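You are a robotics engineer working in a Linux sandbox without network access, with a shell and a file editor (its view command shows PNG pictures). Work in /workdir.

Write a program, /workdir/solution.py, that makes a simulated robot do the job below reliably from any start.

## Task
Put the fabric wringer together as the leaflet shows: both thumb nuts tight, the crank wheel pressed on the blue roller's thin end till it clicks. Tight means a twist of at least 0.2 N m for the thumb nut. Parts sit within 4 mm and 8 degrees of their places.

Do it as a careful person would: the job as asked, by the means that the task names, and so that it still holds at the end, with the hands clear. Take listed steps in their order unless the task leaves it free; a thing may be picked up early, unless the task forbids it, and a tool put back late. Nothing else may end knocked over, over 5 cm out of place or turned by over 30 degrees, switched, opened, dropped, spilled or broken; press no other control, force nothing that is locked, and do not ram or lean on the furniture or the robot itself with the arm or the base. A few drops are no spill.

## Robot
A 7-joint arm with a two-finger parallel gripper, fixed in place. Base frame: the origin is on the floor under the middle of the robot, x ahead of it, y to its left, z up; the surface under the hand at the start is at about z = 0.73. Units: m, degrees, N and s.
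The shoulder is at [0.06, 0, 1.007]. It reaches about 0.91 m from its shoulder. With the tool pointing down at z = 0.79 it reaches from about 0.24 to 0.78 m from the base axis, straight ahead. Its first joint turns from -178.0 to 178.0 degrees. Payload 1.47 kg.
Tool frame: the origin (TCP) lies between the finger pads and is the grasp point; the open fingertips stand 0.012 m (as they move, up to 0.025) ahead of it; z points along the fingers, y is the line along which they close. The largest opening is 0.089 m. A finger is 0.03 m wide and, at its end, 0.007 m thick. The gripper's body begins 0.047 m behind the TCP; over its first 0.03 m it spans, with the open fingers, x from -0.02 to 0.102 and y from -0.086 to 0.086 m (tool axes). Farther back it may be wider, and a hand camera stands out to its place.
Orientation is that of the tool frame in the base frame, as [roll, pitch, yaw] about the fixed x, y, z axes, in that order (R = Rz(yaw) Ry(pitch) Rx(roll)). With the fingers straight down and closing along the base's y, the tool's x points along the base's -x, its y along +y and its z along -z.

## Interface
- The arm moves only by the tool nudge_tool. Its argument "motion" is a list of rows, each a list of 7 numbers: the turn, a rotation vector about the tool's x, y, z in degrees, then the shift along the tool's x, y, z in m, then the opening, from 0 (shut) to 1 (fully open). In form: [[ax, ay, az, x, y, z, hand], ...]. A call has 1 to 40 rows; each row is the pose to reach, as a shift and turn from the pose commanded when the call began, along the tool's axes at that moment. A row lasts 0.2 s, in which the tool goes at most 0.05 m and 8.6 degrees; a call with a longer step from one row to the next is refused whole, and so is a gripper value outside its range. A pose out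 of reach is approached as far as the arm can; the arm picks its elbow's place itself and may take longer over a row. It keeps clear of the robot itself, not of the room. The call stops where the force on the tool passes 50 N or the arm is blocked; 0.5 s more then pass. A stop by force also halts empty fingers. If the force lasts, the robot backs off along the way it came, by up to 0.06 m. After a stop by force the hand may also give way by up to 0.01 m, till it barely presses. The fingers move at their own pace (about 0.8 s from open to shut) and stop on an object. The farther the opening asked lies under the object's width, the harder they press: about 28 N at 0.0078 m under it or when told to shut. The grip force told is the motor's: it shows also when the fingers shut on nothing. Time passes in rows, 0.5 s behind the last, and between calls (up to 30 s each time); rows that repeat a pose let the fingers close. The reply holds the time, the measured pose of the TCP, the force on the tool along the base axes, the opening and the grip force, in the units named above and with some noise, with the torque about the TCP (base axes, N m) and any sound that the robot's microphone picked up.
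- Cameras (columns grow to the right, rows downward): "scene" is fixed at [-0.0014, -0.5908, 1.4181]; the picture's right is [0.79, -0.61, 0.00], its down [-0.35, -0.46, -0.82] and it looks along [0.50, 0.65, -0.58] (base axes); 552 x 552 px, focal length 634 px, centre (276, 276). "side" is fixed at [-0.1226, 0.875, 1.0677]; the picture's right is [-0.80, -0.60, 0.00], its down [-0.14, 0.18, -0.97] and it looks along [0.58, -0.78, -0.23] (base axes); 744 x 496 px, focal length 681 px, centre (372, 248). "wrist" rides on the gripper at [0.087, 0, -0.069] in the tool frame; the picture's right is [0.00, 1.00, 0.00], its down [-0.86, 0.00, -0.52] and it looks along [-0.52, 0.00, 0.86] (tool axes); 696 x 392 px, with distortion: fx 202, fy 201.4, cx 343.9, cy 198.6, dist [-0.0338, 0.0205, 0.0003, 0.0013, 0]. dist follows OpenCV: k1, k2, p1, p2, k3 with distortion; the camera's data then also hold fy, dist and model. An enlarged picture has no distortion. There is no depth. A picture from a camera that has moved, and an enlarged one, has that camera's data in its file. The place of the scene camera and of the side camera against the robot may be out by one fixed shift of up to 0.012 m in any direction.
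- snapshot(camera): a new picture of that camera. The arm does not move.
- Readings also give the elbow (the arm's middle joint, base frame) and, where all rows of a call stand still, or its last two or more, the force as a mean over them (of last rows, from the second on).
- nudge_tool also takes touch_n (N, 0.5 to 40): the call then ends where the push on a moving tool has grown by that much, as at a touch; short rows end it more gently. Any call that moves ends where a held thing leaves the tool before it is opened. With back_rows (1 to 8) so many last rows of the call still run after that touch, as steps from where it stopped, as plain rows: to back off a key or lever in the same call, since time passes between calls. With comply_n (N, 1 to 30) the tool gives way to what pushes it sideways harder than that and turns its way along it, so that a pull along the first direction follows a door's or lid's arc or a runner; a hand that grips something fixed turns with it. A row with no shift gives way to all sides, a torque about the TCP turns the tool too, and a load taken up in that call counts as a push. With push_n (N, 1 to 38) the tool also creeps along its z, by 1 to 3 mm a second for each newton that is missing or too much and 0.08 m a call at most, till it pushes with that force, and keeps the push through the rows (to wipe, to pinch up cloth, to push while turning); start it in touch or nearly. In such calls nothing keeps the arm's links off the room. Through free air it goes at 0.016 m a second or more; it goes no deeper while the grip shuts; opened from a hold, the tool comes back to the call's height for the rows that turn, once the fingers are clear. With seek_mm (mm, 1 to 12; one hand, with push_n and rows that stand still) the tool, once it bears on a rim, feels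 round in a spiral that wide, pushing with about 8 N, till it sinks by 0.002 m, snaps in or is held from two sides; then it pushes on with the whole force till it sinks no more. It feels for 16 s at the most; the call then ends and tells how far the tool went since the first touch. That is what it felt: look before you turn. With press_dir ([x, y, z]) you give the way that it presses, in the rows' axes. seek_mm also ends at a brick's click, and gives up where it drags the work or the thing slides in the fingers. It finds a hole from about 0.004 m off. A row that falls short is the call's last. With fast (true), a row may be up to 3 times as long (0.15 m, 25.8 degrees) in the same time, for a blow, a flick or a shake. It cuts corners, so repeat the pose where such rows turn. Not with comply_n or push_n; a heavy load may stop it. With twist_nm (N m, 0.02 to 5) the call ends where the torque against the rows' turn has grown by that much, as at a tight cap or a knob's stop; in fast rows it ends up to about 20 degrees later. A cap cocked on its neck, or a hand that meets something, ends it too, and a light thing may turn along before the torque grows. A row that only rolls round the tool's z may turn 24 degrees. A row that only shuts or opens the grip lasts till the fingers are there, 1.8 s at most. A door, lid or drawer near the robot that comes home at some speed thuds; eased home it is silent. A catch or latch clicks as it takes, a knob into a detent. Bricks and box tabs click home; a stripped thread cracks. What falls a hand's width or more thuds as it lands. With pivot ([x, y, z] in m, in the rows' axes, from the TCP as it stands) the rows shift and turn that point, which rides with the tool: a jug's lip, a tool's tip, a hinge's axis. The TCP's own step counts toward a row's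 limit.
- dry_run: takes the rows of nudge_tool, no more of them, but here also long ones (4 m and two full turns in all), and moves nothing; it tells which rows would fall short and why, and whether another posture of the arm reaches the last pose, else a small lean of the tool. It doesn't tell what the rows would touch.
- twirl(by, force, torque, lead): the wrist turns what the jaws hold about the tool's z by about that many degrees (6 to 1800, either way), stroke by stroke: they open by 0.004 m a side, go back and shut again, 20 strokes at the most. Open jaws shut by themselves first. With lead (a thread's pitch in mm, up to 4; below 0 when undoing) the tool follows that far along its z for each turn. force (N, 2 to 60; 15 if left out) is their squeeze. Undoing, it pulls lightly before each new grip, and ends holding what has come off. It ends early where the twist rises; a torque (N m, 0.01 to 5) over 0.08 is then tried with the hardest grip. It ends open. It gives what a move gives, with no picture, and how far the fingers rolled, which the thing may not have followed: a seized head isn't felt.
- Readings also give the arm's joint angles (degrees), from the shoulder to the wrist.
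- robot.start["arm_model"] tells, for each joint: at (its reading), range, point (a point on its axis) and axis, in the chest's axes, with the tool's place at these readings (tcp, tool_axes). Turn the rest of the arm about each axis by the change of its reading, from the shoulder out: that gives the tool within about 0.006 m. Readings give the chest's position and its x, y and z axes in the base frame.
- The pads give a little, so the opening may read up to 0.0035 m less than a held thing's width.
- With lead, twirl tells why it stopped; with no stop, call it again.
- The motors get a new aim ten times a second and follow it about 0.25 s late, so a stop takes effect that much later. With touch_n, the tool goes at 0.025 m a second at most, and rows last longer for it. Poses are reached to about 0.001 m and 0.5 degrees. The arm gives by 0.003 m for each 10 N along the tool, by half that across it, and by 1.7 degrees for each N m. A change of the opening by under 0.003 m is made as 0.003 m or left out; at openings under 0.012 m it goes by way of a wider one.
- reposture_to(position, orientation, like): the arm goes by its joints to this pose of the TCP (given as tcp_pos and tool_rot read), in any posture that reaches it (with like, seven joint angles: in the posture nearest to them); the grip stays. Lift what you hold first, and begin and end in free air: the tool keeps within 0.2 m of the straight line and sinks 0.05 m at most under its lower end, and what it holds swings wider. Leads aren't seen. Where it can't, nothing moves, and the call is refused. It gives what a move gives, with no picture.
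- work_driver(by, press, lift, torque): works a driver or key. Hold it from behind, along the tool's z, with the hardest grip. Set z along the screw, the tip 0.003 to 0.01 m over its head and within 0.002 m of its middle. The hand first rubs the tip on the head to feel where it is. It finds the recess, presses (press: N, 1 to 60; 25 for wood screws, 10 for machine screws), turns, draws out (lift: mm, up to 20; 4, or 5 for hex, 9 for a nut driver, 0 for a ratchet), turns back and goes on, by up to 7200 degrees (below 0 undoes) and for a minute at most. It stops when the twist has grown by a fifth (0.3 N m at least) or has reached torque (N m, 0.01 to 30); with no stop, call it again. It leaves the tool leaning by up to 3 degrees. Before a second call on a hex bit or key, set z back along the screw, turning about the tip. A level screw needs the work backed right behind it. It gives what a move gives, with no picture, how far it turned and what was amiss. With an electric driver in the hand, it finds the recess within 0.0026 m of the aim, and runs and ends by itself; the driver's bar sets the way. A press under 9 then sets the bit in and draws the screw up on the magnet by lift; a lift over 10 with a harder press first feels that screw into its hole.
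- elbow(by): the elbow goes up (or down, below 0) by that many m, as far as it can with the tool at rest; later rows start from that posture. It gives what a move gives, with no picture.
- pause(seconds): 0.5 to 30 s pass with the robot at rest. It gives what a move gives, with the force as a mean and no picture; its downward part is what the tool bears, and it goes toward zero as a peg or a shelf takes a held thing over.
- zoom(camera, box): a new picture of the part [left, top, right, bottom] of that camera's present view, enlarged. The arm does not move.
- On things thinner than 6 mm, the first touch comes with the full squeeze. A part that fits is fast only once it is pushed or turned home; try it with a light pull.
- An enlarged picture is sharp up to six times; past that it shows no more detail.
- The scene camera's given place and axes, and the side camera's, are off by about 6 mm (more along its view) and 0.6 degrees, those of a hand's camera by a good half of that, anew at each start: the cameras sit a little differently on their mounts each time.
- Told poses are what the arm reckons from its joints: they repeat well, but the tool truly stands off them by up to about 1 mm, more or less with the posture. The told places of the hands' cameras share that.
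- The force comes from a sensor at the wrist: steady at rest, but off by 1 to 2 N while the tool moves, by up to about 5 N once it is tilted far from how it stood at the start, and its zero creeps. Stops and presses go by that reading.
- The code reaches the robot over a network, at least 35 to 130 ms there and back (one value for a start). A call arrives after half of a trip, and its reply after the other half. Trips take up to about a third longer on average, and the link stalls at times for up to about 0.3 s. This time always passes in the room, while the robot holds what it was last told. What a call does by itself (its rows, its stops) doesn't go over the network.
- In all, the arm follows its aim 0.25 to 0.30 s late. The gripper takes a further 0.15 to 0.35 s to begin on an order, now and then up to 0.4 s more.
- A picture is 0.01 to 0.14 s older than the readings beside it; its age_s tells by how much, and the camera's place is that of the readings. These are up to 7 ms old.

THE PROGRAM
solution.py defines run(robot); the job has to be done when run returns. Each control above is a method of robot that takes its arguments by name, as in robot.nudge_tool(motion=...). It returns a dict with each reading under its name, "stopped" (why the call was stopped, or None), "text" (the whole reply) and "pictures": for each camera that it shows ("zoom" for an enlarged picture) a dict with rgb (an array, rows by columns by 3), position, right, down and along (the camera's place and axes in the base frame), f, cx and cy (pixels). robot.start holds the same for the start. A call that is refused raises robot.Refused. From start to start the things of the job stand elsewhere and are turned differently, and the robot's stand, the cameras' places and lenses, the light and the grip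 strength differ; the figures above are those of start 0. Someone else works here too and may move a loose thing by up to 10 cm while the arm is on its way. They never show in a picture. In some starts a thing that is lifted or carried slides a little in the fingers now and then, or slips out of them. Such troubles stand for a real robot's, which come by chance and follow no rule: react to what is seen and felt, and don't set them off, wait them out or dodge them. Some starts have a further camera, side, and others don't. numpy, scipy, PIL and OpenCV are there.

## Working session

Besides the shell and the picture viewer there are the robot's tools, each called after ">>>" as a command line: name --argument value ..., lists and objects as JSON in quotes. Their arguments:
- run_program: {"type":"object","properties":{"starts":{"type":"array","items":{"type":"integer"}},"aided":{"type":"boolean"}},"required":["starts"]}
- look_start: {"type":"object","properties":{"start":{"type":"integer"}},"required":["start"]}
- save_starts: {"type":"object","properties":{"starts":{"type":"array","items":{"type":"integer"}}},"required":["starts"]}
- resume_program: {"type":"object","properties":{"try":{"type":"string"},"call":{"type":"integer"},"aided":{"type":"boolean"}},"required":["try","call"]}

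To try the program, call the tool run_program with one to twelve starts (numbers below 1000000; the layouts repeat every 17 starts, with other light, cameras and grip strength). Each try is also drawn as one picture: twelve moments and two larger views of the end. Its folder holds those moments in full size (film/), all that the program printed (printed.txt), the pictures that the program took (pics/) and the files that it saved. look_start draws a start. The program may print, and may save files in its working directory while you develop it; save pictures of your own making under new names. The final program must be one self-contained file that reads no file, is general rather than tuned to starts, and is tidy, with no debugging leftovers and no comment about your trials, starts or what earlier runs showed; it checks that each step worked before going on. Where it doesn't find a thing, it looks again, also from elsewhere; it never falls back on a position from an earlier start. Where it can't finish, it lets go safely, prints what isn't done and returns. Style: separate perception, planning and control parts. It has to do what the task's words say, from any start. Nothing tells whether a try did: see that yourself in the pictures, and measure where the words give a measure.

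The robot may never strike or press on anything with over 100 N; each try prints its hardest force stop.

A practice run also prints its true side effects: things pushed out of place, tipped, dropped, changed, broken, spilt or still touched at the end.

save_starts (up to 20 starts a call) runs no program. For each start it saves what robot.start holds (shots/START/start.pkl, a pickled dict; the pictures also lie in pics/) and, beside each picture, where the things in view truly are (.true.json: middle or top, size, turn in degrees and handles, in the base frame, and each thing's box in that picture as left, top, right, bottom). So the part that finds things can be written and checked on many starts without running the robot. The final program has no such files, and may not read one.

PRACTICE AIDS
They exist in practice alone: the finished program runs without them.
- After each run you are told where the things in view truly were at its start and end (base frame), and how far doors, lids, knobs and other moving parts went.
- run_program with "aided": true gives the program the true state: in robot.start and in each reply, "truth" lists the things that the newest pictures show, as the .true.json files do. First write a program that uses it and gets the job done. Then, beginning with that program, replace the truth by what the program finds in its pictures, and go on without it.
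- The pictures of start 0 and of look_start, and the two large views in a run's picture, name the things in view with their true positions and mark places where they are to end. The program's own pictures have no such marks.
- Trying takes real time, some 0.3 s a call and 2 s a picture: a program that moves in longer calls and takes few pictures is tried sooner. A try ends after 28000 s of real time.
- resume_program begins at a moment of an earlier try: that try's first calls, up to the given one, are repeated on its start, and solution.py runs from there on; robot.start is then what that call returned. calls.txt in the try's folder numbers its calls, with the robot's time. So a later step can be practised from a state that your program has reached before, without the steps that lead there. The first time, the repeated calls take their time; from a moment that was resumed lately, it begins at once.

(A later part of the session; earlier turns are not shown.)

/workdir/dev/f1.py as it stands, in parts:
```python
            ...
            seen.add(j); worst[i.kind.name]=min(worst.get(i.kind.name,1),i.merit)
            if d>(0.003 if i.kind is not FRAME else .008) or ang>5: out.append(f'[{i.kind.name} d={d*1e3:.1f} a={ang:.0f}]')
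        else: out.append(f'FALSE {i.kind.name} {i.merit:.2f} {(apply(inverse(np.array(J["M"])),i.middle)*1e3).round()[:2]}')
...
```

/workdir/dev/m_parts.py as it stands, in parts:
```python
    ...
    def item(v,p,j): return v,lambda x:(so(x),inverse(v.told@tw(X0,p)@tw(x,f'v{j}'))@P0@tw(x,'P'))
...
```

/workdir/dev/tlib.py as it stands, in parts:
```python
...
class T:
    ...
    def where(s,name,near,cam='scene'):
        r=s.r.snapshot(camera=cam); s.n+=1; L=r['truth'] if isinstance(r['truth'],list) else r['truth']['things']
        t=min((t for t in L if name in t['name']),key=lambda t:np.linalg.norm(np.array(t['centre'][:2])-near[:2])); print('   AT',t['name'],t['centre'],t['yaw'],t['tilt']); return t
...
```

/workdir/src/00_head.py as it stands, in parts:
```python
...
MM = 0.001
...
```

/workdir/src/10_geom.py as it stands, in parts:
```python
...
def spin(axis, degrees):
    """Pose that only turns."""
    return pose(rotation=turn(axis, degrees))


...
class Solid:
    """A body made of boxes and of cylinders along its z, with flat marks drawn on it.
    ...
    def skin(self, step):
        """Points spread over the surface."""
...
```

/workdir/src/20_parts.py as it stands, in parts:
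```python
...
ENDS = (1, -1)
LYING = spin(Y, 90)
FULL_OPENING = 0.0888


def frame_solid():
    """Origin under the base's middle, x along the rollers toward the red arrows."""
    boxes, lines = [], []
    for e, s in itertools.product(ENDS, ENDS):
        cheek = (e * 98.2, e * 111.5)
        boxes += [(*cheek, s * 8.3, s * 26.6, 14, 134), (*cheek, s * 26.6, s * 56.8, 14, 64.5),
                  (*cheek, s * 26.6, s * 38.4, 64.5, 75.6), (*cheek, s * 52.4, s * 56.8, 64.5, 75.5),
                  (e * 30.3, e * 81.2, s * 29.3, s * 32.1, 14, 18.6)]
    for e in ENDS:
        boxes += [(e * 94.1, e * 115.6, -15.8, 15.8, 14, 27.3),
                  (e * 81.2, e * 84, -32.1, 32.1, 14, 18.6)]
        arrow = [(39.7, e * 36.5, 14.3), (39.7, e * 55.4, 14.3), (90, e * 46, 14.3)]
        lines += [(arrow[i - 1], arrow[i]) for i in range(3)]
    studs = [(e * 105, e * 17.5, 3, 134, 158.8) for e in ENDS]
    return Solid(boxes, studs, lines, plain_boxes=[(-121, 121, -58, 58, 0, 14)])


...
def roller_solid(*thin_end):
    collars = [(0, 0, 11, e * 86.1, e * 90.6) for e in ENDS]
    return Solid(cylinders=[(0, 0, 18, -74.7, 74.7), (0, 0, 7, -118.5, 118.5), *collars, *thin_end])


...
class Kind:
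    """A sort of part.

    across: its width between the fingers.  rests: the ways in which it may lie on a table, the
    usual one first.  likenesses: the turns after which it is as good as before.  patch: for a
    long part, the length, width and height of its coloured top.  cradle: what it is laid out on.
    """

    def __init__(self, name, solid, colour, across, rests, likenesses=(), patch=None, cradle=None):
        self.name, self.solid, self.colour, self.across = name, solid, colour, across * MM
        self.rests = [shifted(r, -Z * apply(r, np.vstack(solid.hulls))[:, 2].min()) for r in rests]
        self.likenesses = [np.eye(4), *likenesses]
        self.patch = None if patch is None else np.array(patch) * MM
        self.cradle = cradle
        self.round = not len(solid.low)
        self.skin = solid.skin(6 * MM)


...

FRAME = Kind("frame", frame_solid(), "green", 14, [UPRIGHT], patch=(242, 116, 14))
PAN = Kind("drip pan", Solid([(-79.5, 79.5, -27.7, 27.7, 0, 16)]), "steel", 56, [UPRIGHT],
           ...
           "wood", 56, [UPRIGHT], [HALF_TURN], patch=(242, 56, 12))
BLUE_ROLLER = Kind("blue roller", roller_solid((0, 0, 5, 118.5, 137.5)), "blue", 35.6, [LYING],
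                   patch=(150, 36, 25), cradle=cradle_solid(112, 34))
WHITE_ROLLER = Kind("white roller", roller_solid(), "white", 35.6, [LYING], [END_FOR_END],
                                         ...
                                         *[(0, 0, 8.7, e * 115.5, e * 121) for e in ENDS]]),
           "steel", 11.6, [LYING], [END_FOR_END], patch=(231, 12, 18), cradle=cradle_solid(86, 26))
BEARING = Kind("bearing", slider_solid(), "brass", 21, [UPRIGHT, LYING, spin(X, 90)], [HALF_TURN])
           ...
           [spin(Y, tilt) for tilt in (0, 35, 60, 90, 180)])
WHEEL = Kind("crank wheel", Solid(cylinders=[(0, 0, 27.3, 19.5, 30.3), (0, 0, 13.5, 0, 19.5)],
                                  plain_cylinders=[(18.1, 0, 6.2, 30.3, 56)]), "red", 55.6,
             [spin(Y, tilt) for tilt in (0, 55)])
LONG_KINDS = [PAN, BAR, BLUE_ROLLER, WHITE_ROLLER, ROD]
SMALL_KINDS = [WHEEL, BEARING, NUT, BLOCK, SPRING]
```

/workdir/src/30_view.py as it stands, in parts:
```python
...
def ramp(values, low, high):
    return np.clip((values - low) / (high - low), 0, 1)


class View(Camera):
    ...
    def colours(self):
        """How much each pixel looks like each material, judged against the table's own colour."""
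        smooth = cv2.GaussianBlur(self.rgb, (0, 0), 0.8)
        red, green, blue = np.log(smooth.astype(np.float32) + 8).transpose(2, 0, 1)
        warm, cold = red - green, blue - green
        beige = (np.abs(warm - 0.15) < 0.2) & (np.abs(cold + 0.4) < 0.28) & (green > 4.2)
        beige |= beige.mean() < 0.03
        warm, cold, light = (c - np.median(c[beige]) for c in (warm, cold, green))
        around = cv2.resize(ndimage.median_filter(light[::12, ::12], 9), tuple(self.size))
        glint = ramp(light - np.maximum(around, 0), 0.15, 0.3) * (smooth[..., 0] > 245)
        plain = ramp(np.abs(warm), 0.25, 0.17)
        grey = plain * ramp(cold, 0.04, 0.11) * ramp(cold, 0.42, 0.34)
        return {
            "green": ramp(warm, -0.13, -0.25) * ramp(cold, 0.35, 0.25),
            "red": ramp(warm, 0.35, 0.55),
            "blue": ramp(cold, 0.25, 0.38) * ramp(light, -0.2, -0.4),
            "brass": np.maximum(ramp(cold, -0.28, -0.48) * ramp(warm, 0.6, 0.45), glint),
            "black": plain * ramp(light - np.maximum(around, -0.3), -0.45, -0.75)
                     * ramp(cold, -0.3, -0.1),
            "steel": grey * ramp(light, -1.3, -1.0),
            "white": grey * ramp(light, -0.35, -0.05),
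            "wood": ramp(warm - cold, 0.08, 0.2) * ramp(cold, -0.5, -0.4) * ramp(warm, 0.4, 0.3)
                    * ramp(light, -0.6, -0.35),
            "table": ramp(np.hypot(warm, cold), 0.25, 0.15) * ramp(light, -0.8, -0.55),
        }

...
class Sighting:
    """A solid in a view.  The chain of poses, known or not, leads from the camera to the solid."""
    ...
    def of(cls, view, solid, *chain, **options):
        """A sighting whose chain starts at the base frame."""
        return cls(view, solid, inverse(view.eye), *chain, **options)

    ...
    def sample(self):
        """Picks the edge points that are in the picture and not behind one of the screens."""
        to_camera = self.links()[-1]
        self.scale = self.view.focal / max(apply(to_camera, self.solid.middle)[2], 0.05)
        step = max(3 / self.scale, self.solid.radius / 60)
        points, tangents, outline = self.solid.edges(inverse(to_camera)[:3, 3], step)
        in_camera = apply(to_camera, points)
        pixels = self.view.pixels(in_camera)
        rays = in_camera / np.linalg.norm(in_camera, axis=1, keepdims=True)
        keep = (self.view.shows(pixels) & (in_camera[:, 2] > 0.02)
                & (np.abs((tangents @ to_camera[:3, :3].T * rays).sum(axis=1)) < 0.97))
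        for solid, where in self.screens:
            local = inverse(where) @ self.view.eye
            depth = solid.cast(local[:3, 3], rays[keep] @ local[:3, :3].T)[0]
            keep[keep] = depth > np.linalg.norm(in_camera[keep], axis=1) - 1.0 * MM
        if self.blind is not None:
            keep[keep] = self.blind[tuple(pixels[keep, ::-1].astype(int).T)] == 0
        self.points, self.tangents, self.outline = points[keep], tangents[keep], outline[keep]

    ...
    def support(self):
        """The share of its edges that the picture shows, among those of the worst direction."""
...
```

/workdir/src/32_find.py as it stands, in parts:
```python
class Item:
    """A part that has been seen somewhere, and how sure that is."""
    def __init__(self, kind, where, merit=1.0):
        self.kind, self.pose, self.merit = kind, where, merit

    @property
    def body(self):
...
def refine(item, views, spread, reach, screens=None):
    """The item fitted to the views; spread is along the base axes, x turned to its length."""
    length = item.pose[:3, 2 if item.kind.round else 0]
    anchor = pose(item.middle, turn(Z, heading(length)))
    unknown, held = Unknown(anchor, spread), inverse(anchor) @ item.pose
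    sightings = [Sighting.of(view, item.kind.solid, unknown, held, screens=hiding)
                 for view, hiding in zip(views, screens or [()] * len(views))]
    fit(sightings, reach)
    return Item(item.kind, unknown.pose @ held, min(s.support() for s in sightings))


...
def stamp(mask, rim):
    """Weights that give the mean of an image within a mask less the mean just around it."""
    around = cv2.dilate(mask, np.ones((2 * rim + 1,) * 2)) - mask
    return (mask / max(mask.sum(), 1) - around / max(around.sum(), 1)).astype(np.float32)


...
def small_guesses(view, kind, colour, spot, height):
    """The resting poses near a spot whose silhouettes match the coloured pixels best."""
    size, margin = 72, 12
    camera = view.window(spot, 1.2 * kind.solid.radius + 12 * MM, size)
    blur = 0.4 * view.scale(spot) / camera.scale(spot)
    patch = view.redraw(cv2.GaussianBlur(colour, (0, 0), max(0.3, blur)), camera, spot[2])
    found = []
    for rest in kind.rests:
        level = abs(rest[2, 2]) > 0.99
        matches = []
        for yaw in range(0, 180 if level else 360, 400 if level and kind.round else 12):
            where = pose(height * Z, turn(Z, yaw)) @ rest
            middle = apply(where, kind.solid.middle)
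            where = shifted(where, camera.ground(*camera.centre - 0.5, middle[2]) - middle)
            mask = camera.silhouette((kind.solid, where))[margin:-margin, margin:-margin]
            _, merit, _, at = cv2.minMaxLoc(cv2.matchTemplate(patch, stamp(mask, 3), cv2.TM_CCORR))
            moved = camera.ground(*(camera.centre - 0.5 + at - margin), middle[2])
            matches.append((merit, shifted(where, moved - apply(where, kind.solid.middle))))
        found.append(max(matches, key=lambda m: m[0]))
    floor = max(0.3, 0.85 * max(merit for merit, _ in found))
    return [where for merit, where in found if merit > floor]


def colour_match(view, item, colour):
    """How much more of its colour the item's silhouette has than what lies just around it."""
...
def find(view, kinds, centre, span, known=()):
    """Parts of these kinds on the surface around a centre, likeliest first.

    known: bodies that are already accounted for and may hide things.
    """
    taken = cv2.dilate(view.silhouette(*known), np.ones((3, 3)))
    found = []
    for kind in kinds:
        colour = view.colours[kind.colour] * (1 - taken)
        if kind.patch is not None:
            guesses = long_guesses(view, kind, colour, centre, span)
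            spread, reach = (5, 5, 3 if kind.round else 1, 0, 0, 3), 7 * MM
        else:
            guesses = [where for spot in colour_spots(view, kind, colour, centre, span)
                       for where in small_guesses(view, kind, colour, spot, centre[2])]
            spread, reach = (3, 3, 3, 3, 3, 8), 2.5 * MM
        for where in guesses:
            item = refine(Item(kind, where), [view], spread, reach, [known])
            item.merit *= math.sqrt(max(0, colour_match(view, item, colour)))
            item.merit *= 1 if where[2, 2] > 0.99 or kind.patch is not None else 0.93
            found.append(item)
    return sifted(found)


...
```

View /workdir/dev/m.png

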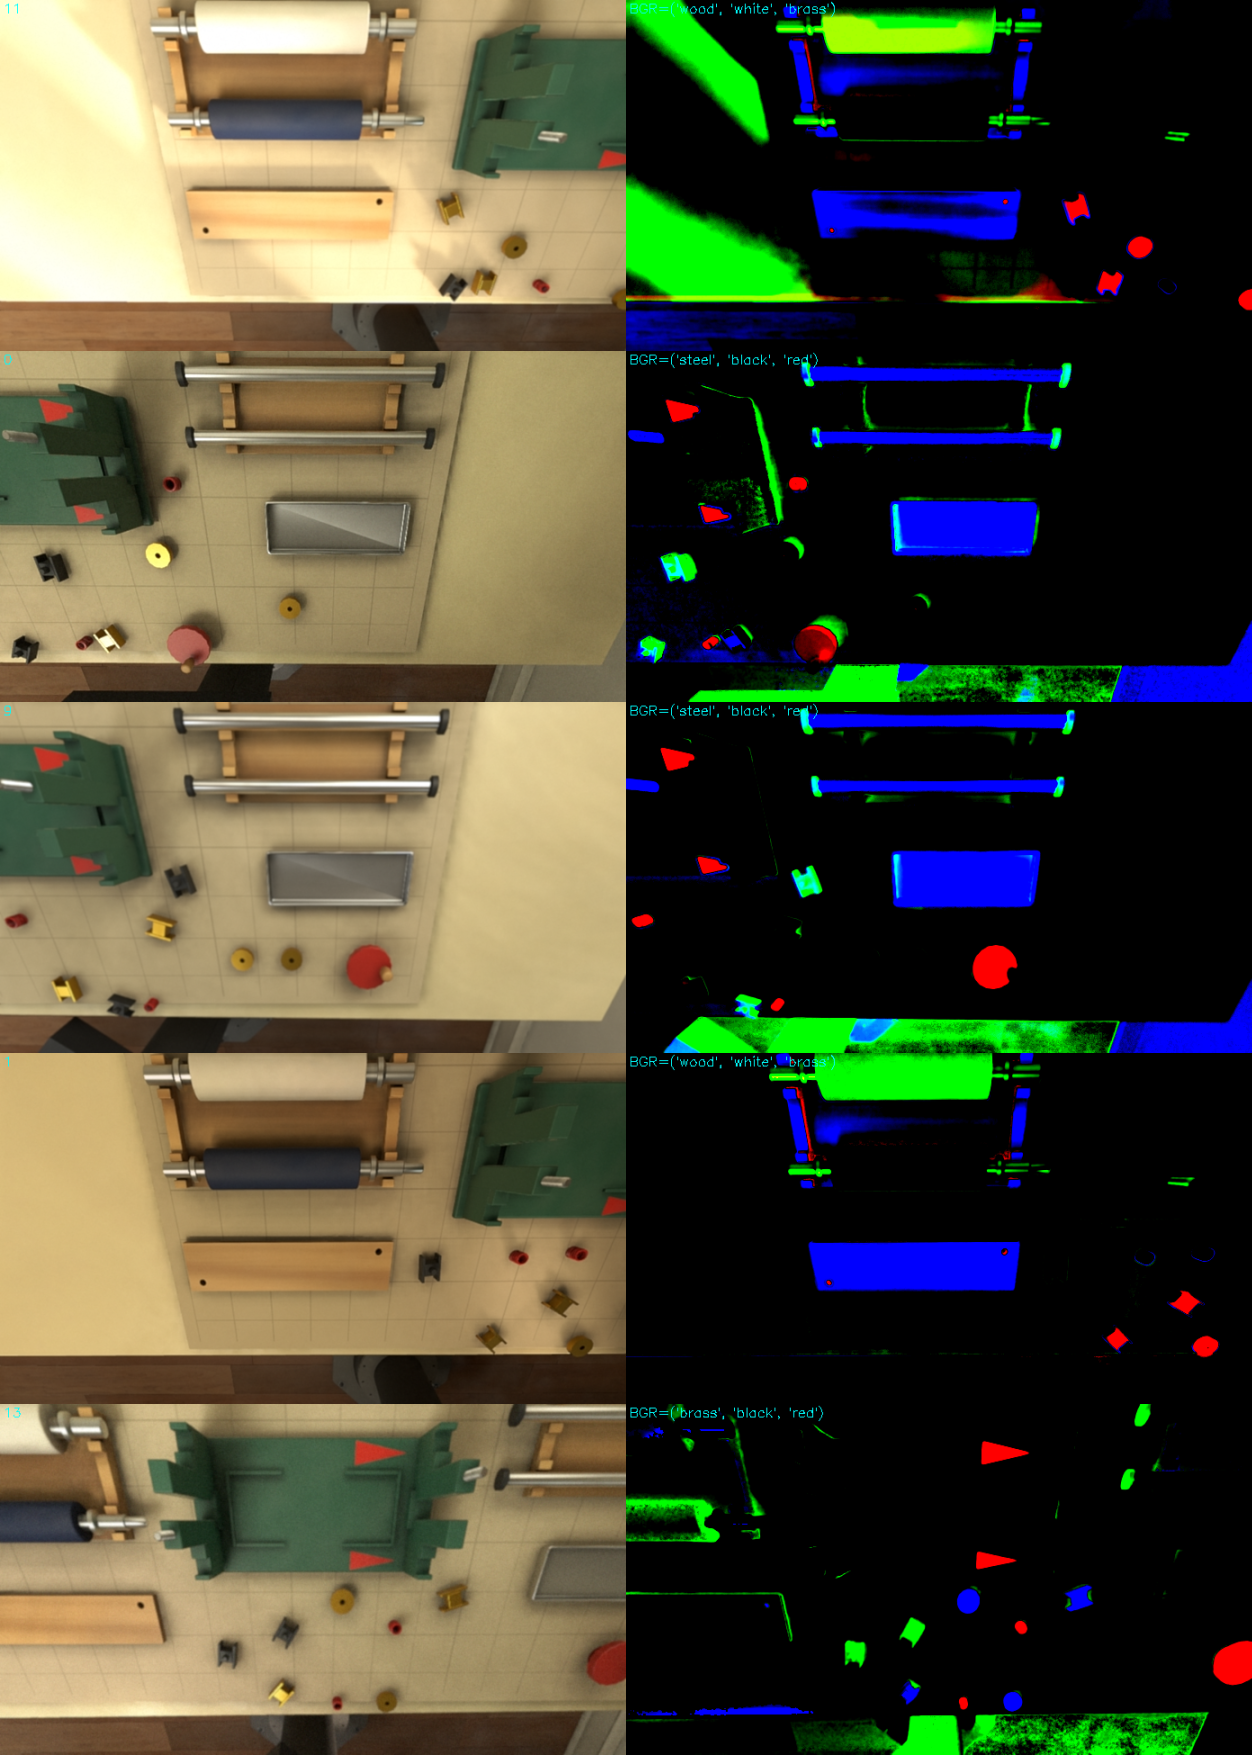

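```bash
cd /workdir && python - <<'EOF'
s=open('src/20_parts.py').read()
s=s.replace('''    boxes, lines = [], []
''','''    boxes = []
''').replace('''        arrow = [(39.7, e * 36.5, 14.3), (39.7, e * 55.4, 14.3), (90, e * 46, 14.3)]
        lines += [(arrow[i - 1], arrow[i]) for i in range(3)]
''','').replace("return Solid(boxes, studs, lines, plain_boxes=[(-121, 121, -58, 58, 0, 14)])","return Solid(boxes, studs, ARROWS, plain_boxes=[BASE_PLATE])")
s=s.replace('''FULL_OPENING = 0.0888
''','''FULL_OPENING = 0.0888
BASE_PLATE = (-121, 121, -58, 58, 0, 14)
ARROWS = [pair for e in ENDS for pair in itertools.combinations(
    [(39.7, e * 36.5, 14.3), (39.7, e * 55.4, 14.3), (90, e * 46, 14.3)], 2)]
THIN_END = (0, 0, 5, 118.5, 137.5)
''')
s=s.replace('''    long part, the length, width and height of its coloured top.  cradle: what it is laid out on.
    """

    def __init__(self, name, solid, colour, across, rests, likenesses=(), patch=None, cradle=None):
''','''    long part, the length, width and height of its coloured top.  mark: what tells its ends apart.
    cradle: what it is laid out on.  room: the space to keep clear of, if more than the solid.
    """

    def __init__(self, name, solid, colour, across, rests, likenesses=(), patch=None, mark=None,
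                 cradle=None, room=None):
''').replace("        self.cradle = cradle\n","        self.mark, self.cradle, self.room = mark, cradle, room or solid\n").replace("self.skin = solid.skin(6 * MM)","self.skin = self.room.skin(6 * MM)")
s=s.replace('''patch=(242, 116, 14))''','''patch=(242, 116, 14),
             mark=Solid(lines=ARROWS, plain_boxes=[BASE_PLATE]))''')
s=s.replace('''roller_solid((0, 0, 5, 118.5, 137.5)), "blue", 35.6, [LYING],
                   patch=(150, 36, 25), cradle''','''roller_solid(THIN_END), "blue", 35.6, [LYING],
                   patch=(150, 36, 25), mark=Solid(cylinders=[THIN_END]),
                   cradle''').replace("patch=(231, 12, 18)","patch=(242, 12, 18)")
a=s.index('WHEEL = Kind'); b=s.index('LONG_KINDS')
s=s[:a]+'''WHEEL = Kind("crank wheel", Solid(cylinders=[(0, 0, 27.3, 19.5, 30.3), (0, 0, 13.5, 0, 19.5)]),
             "red", 55.6, [spin(Y, tilt) for tilt in (0, 55)],
             room=Solid(plain_cylinders=[(0, 0, 27.3, 19.5, 56), (0, 0, 13.5, 0, 19.5)]))
'''+s[b:]
open('src/20_parts.py','w').write(s)
s=open('src/30_view.py').read()
s=s.replace('''        self.points, self.tangents, self.outline = points[keep]''','''        self.share = keep.sum() / max(len(keep), 1)
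        self.points, self.tangents, self.outline = points[keep]''')
s=s.replace('''"red": ramp(warm, 0.35, 0.55)''','''"red": ramp(warm, 0.3, 0.5)''').replace("ramp(warm - cold, 0.08, 0.2)","ramp(warm - cold, 0.05, 0.15)")
open('src/30_view.py','w').write(s)
s=open('src/32_find.py').read()
s=s.replace('''    return Item(item.kind, unknown.pose @ held, min(s.support() for s in sightings))
''','''    item = Item(item.kind, unknown.pose @ held, min(s.support() for s in sightings))
    item.share = max(s.share for s in sightings)
    return item
''').replace('''        self.kind, self.pose, self.merit = kind, where, merit
''','''        self.kind, self.pose, self.merit = kind, where, merit
        self.share = 1.0
''')
s=s.replace('''            item.merit *= math.sqrt(max(0, colour_match(view, item, colour)))
            item.merit *= 1 if where[2, 2] > 0.99 or kind.patch is not None else 0.93
''','''            item.merit = math.sqrt(item.merit * item.share * max(0, colour_match(view, item, colour)))
            if kind.mark:
                mark = Sighting.of(view, kind.mark, item.pose, screens=known)
                item.merit *= 0.7 + 0.3 * (mark.support() if mark.share > 0.5 else 0.5)
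            elif kind.patch is None and where[2, 2] < 0.99:
                item.merit *= 0.93
''').replace("(5, 5, 3 if kind.round else 1, 0, 0, 3), 7 * MM","(5, 5, 6 if kind is FRAME else 1, 0, 0, 3), 7 * MM")
s=s.replace('''    around = cv2.dilate(mask, np.ones((2 * rim + 1,) * 2)) - mask
''','''    around = cv2.dilate(mask, np.ones((2 * rim + 3,) * 2)) - cv2.dilate(mask, np.ones((3, 3)))
''').replace("stamp(mask, 3)","stamp(mask, 2)")
open('src/32_find.py','w').write(s)
EOF
sed -i 's/d>(0.003 if/d>(0.005 if/' dev/f1.py
export OMP_NUM_THREADS=1; (python dev/f1.py 0 1 2 3 4 5 6 7 8 & python dev/f1.py 9 10 11 12 13 14 15 16; wait) | sort -n
```

```text
0 7s fra56 pan76 bar78 rol72 rol80 rod63 whe93 bea71 nut78 blo77 spr60 [frame d=4.9 a=180] [bearing d=1.5 a=8] FALSE pressure block 0.45 [-147.   76.] FALSE pressure block 0.44 [-145. -132.] FALSE pressure block 0.41 [-147.  222.]
1 8s fra55 pan73 bar74 rol76 rol45 rod47 whe88 bea68 nut82 blo76 spr63 [frame d=8.5 a=0] [frame d=8.5 a=180] FALSE spring 0.45 [ -79. -281.]
2 6s fra49 pan93 bar86 rol74 rol84 rod59 whe86 bea77 nut84 blo76 spr66 [frame d=4.5 a=180] [spring d=11.7 a=0] FALSE spring 0.48 [ -74. -283.]
3 7s fra54 pan88 bar86 rol73 rol81 rod62 whe88 bea78 nut88 blo70 spr63 [frame d=6.2 a=180] FALSE spring 0.45 [ -78. -282.]
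4 7s fra57 pan84 bar85 rol72 rol81 rod60 whe86 bea79 nut82 blo83 spr69 [frame d=4.4 a=180] FALSE spring 0.52 [ -80. -282.] FALSE pressure block 0.48 [-147.  131.] FALSE pressure block 0.47 [-145.  220.] FALSE pressure block 0.45 [-144. -147.] FALSE pressure block 0.40 [-149.  296.] FALSE pressure block 0.40 [-136.   42.]
5 7s fra57 pan76 bar73 rol67 rol79 rod58 whe88 bea48 nut53 blo67 spr50 [frame d=2.6 a=180] FALSE drip pan 0.50 [-137.  135.] [thumb nut d=11.6 a=60] [bearing d=12.0 a=82] FALSE spring 0.48 [ -45. -289.] FALSE pressure block 0.46 [-137.  233.] FALSE spring 0.44 [ -78. -283.] FALSE pressure block 0.43 [-132.  -66.] FALSE pressure block 0.43 [-187.  306.] FALSE pressure block 0.41 [-132.    7.]
6 7s fra0 pan87 bar91 rol75 rol75 rod61 whe87 bea81 nut84 blo86 spr72 FALSE spring 0.47 [ -84. -283.] FALSE spring 0.44 [ -51. -289.] MISS frame [108. 101.]
7 6s fra57 pan91 bar75 rol69 rol75 rod63 whe86 bea81 nut83 blo81 spr64 [frame d=1.7 a=180] [spring d=9.6 a=90] FALSE spring 0.46 [ -77. -282.]
8 7s fra56 pan92 bar86 rol73 rol72 rod65 whe81 bea81 nut87 blo67 spr65 [frame d=2.0 a=180] [pressure block d=7.9 a=89] FALSE pressure block 0.47 [-137.   25.] FALSE spring 0.46 [ -79. -281.] FALSE pressure block 0.45 [-131. -166.] FALSE pressure block 0.42 [-136.  110.]
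9 7s fra54 pan63 bar76 rol66 rol73 rod61 whe85 bea75 nut68 blo64 spr52 [frame d=1.3 a=180] [drip pan d=7.0 a=0] [thumb nut d=8.0 a=60] FALSE spring 0.48 [ -81. -282.]
10 7s fra57 pan86 bar79 rol76 rol87 rod62 whe85 bea77 nut85 blo79 spr61 [frame d=7.3 a=180] FALSE spring 0.48 [ -82. -281.] FALSE spring 0.40 [ -50. -289.]
11 7s fra55 pan79 bar59 rol64 rol65 rod61 whe83 bea70 nut77 blo47 spr56 [frame d=5.3 a=180] FALSE drip pan 0.43 [-89. 632.] [pressure block d=6.7 a=13] FALSE spring 0.46 [ -78. -282.]
12 7s fra44 pan84 bar83 rol75 rol81 rod66 whe86 bea75 nut88 blo81 spr62 [frame d=7.6 a=180] FALSE pressure block 0.50 [-185.  119.] FALSE spring 0.45 [ -79. -279.] FALSE pressure block 0.43 [-130.  298.] FALSE pressure block 0.42 [-131.  134.]
13 8s fra55 pan85 bar74 rol68 rol70 rod46 whe85 bea78 nut69 blo76 spr51 [frame d=3.1 a=180] [pressure block d=5.7 a=2] FALSE thumb nut 0.67 [-96. 146.] FALSE pressure block 0.49 [-144.   40.] FALSE pressure block 0.46 [-138. -138.] FALSE pressure block 0.44 [-140.  130.] FALSE spring 0.44 [ -74. -281.] MISS bearing [-94. 145.]
14 7s fra55 pan82 bar76 rol74 rol79 rod61 whe88 bea76 nut68 blo80 spr61 [frame d=1.7 a=180] [thumb nut d=9.8 a=90] FALSE spring 0.46 [ -82. -281.]
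15 7s fra59 pan77 bar78 rol0 rol44 rod67 whe86 bea73 nut84 blo59 spr65 [frame d=4.5 a=180] [white roller d=10.5 a=0] [pressure block d=7.5 a=2] FALSE spring 0.48 [ -78. -283.] FALSE pressure block 0.43 [-131. -183.] FALSE pressure block 0.43 [-128.    9.] FALSE pressure block 0.42 [112. 354.] MISS blue roller [ 99. 397.]
16 7s fra60 pan89 bar74 rol67 rol76 rod65 whe85 bea81 nut62 blo78 spr61 [frame d=11.5 a=0] [frame d=11.5 a=180] [thumb nut d=11.8 a=60] FALSE pressure block 0.51 [-158.  224.] FALSE spring 0.48 [ -75. -282.] FALSE pressure block 0.47 [-146.  122.] FALSE pressure block 0.42 [-136.  -44.] FALSE pressure block 0.41 [-149.  180.] FALSE pressure block 0.41 [-145.  324.]
```

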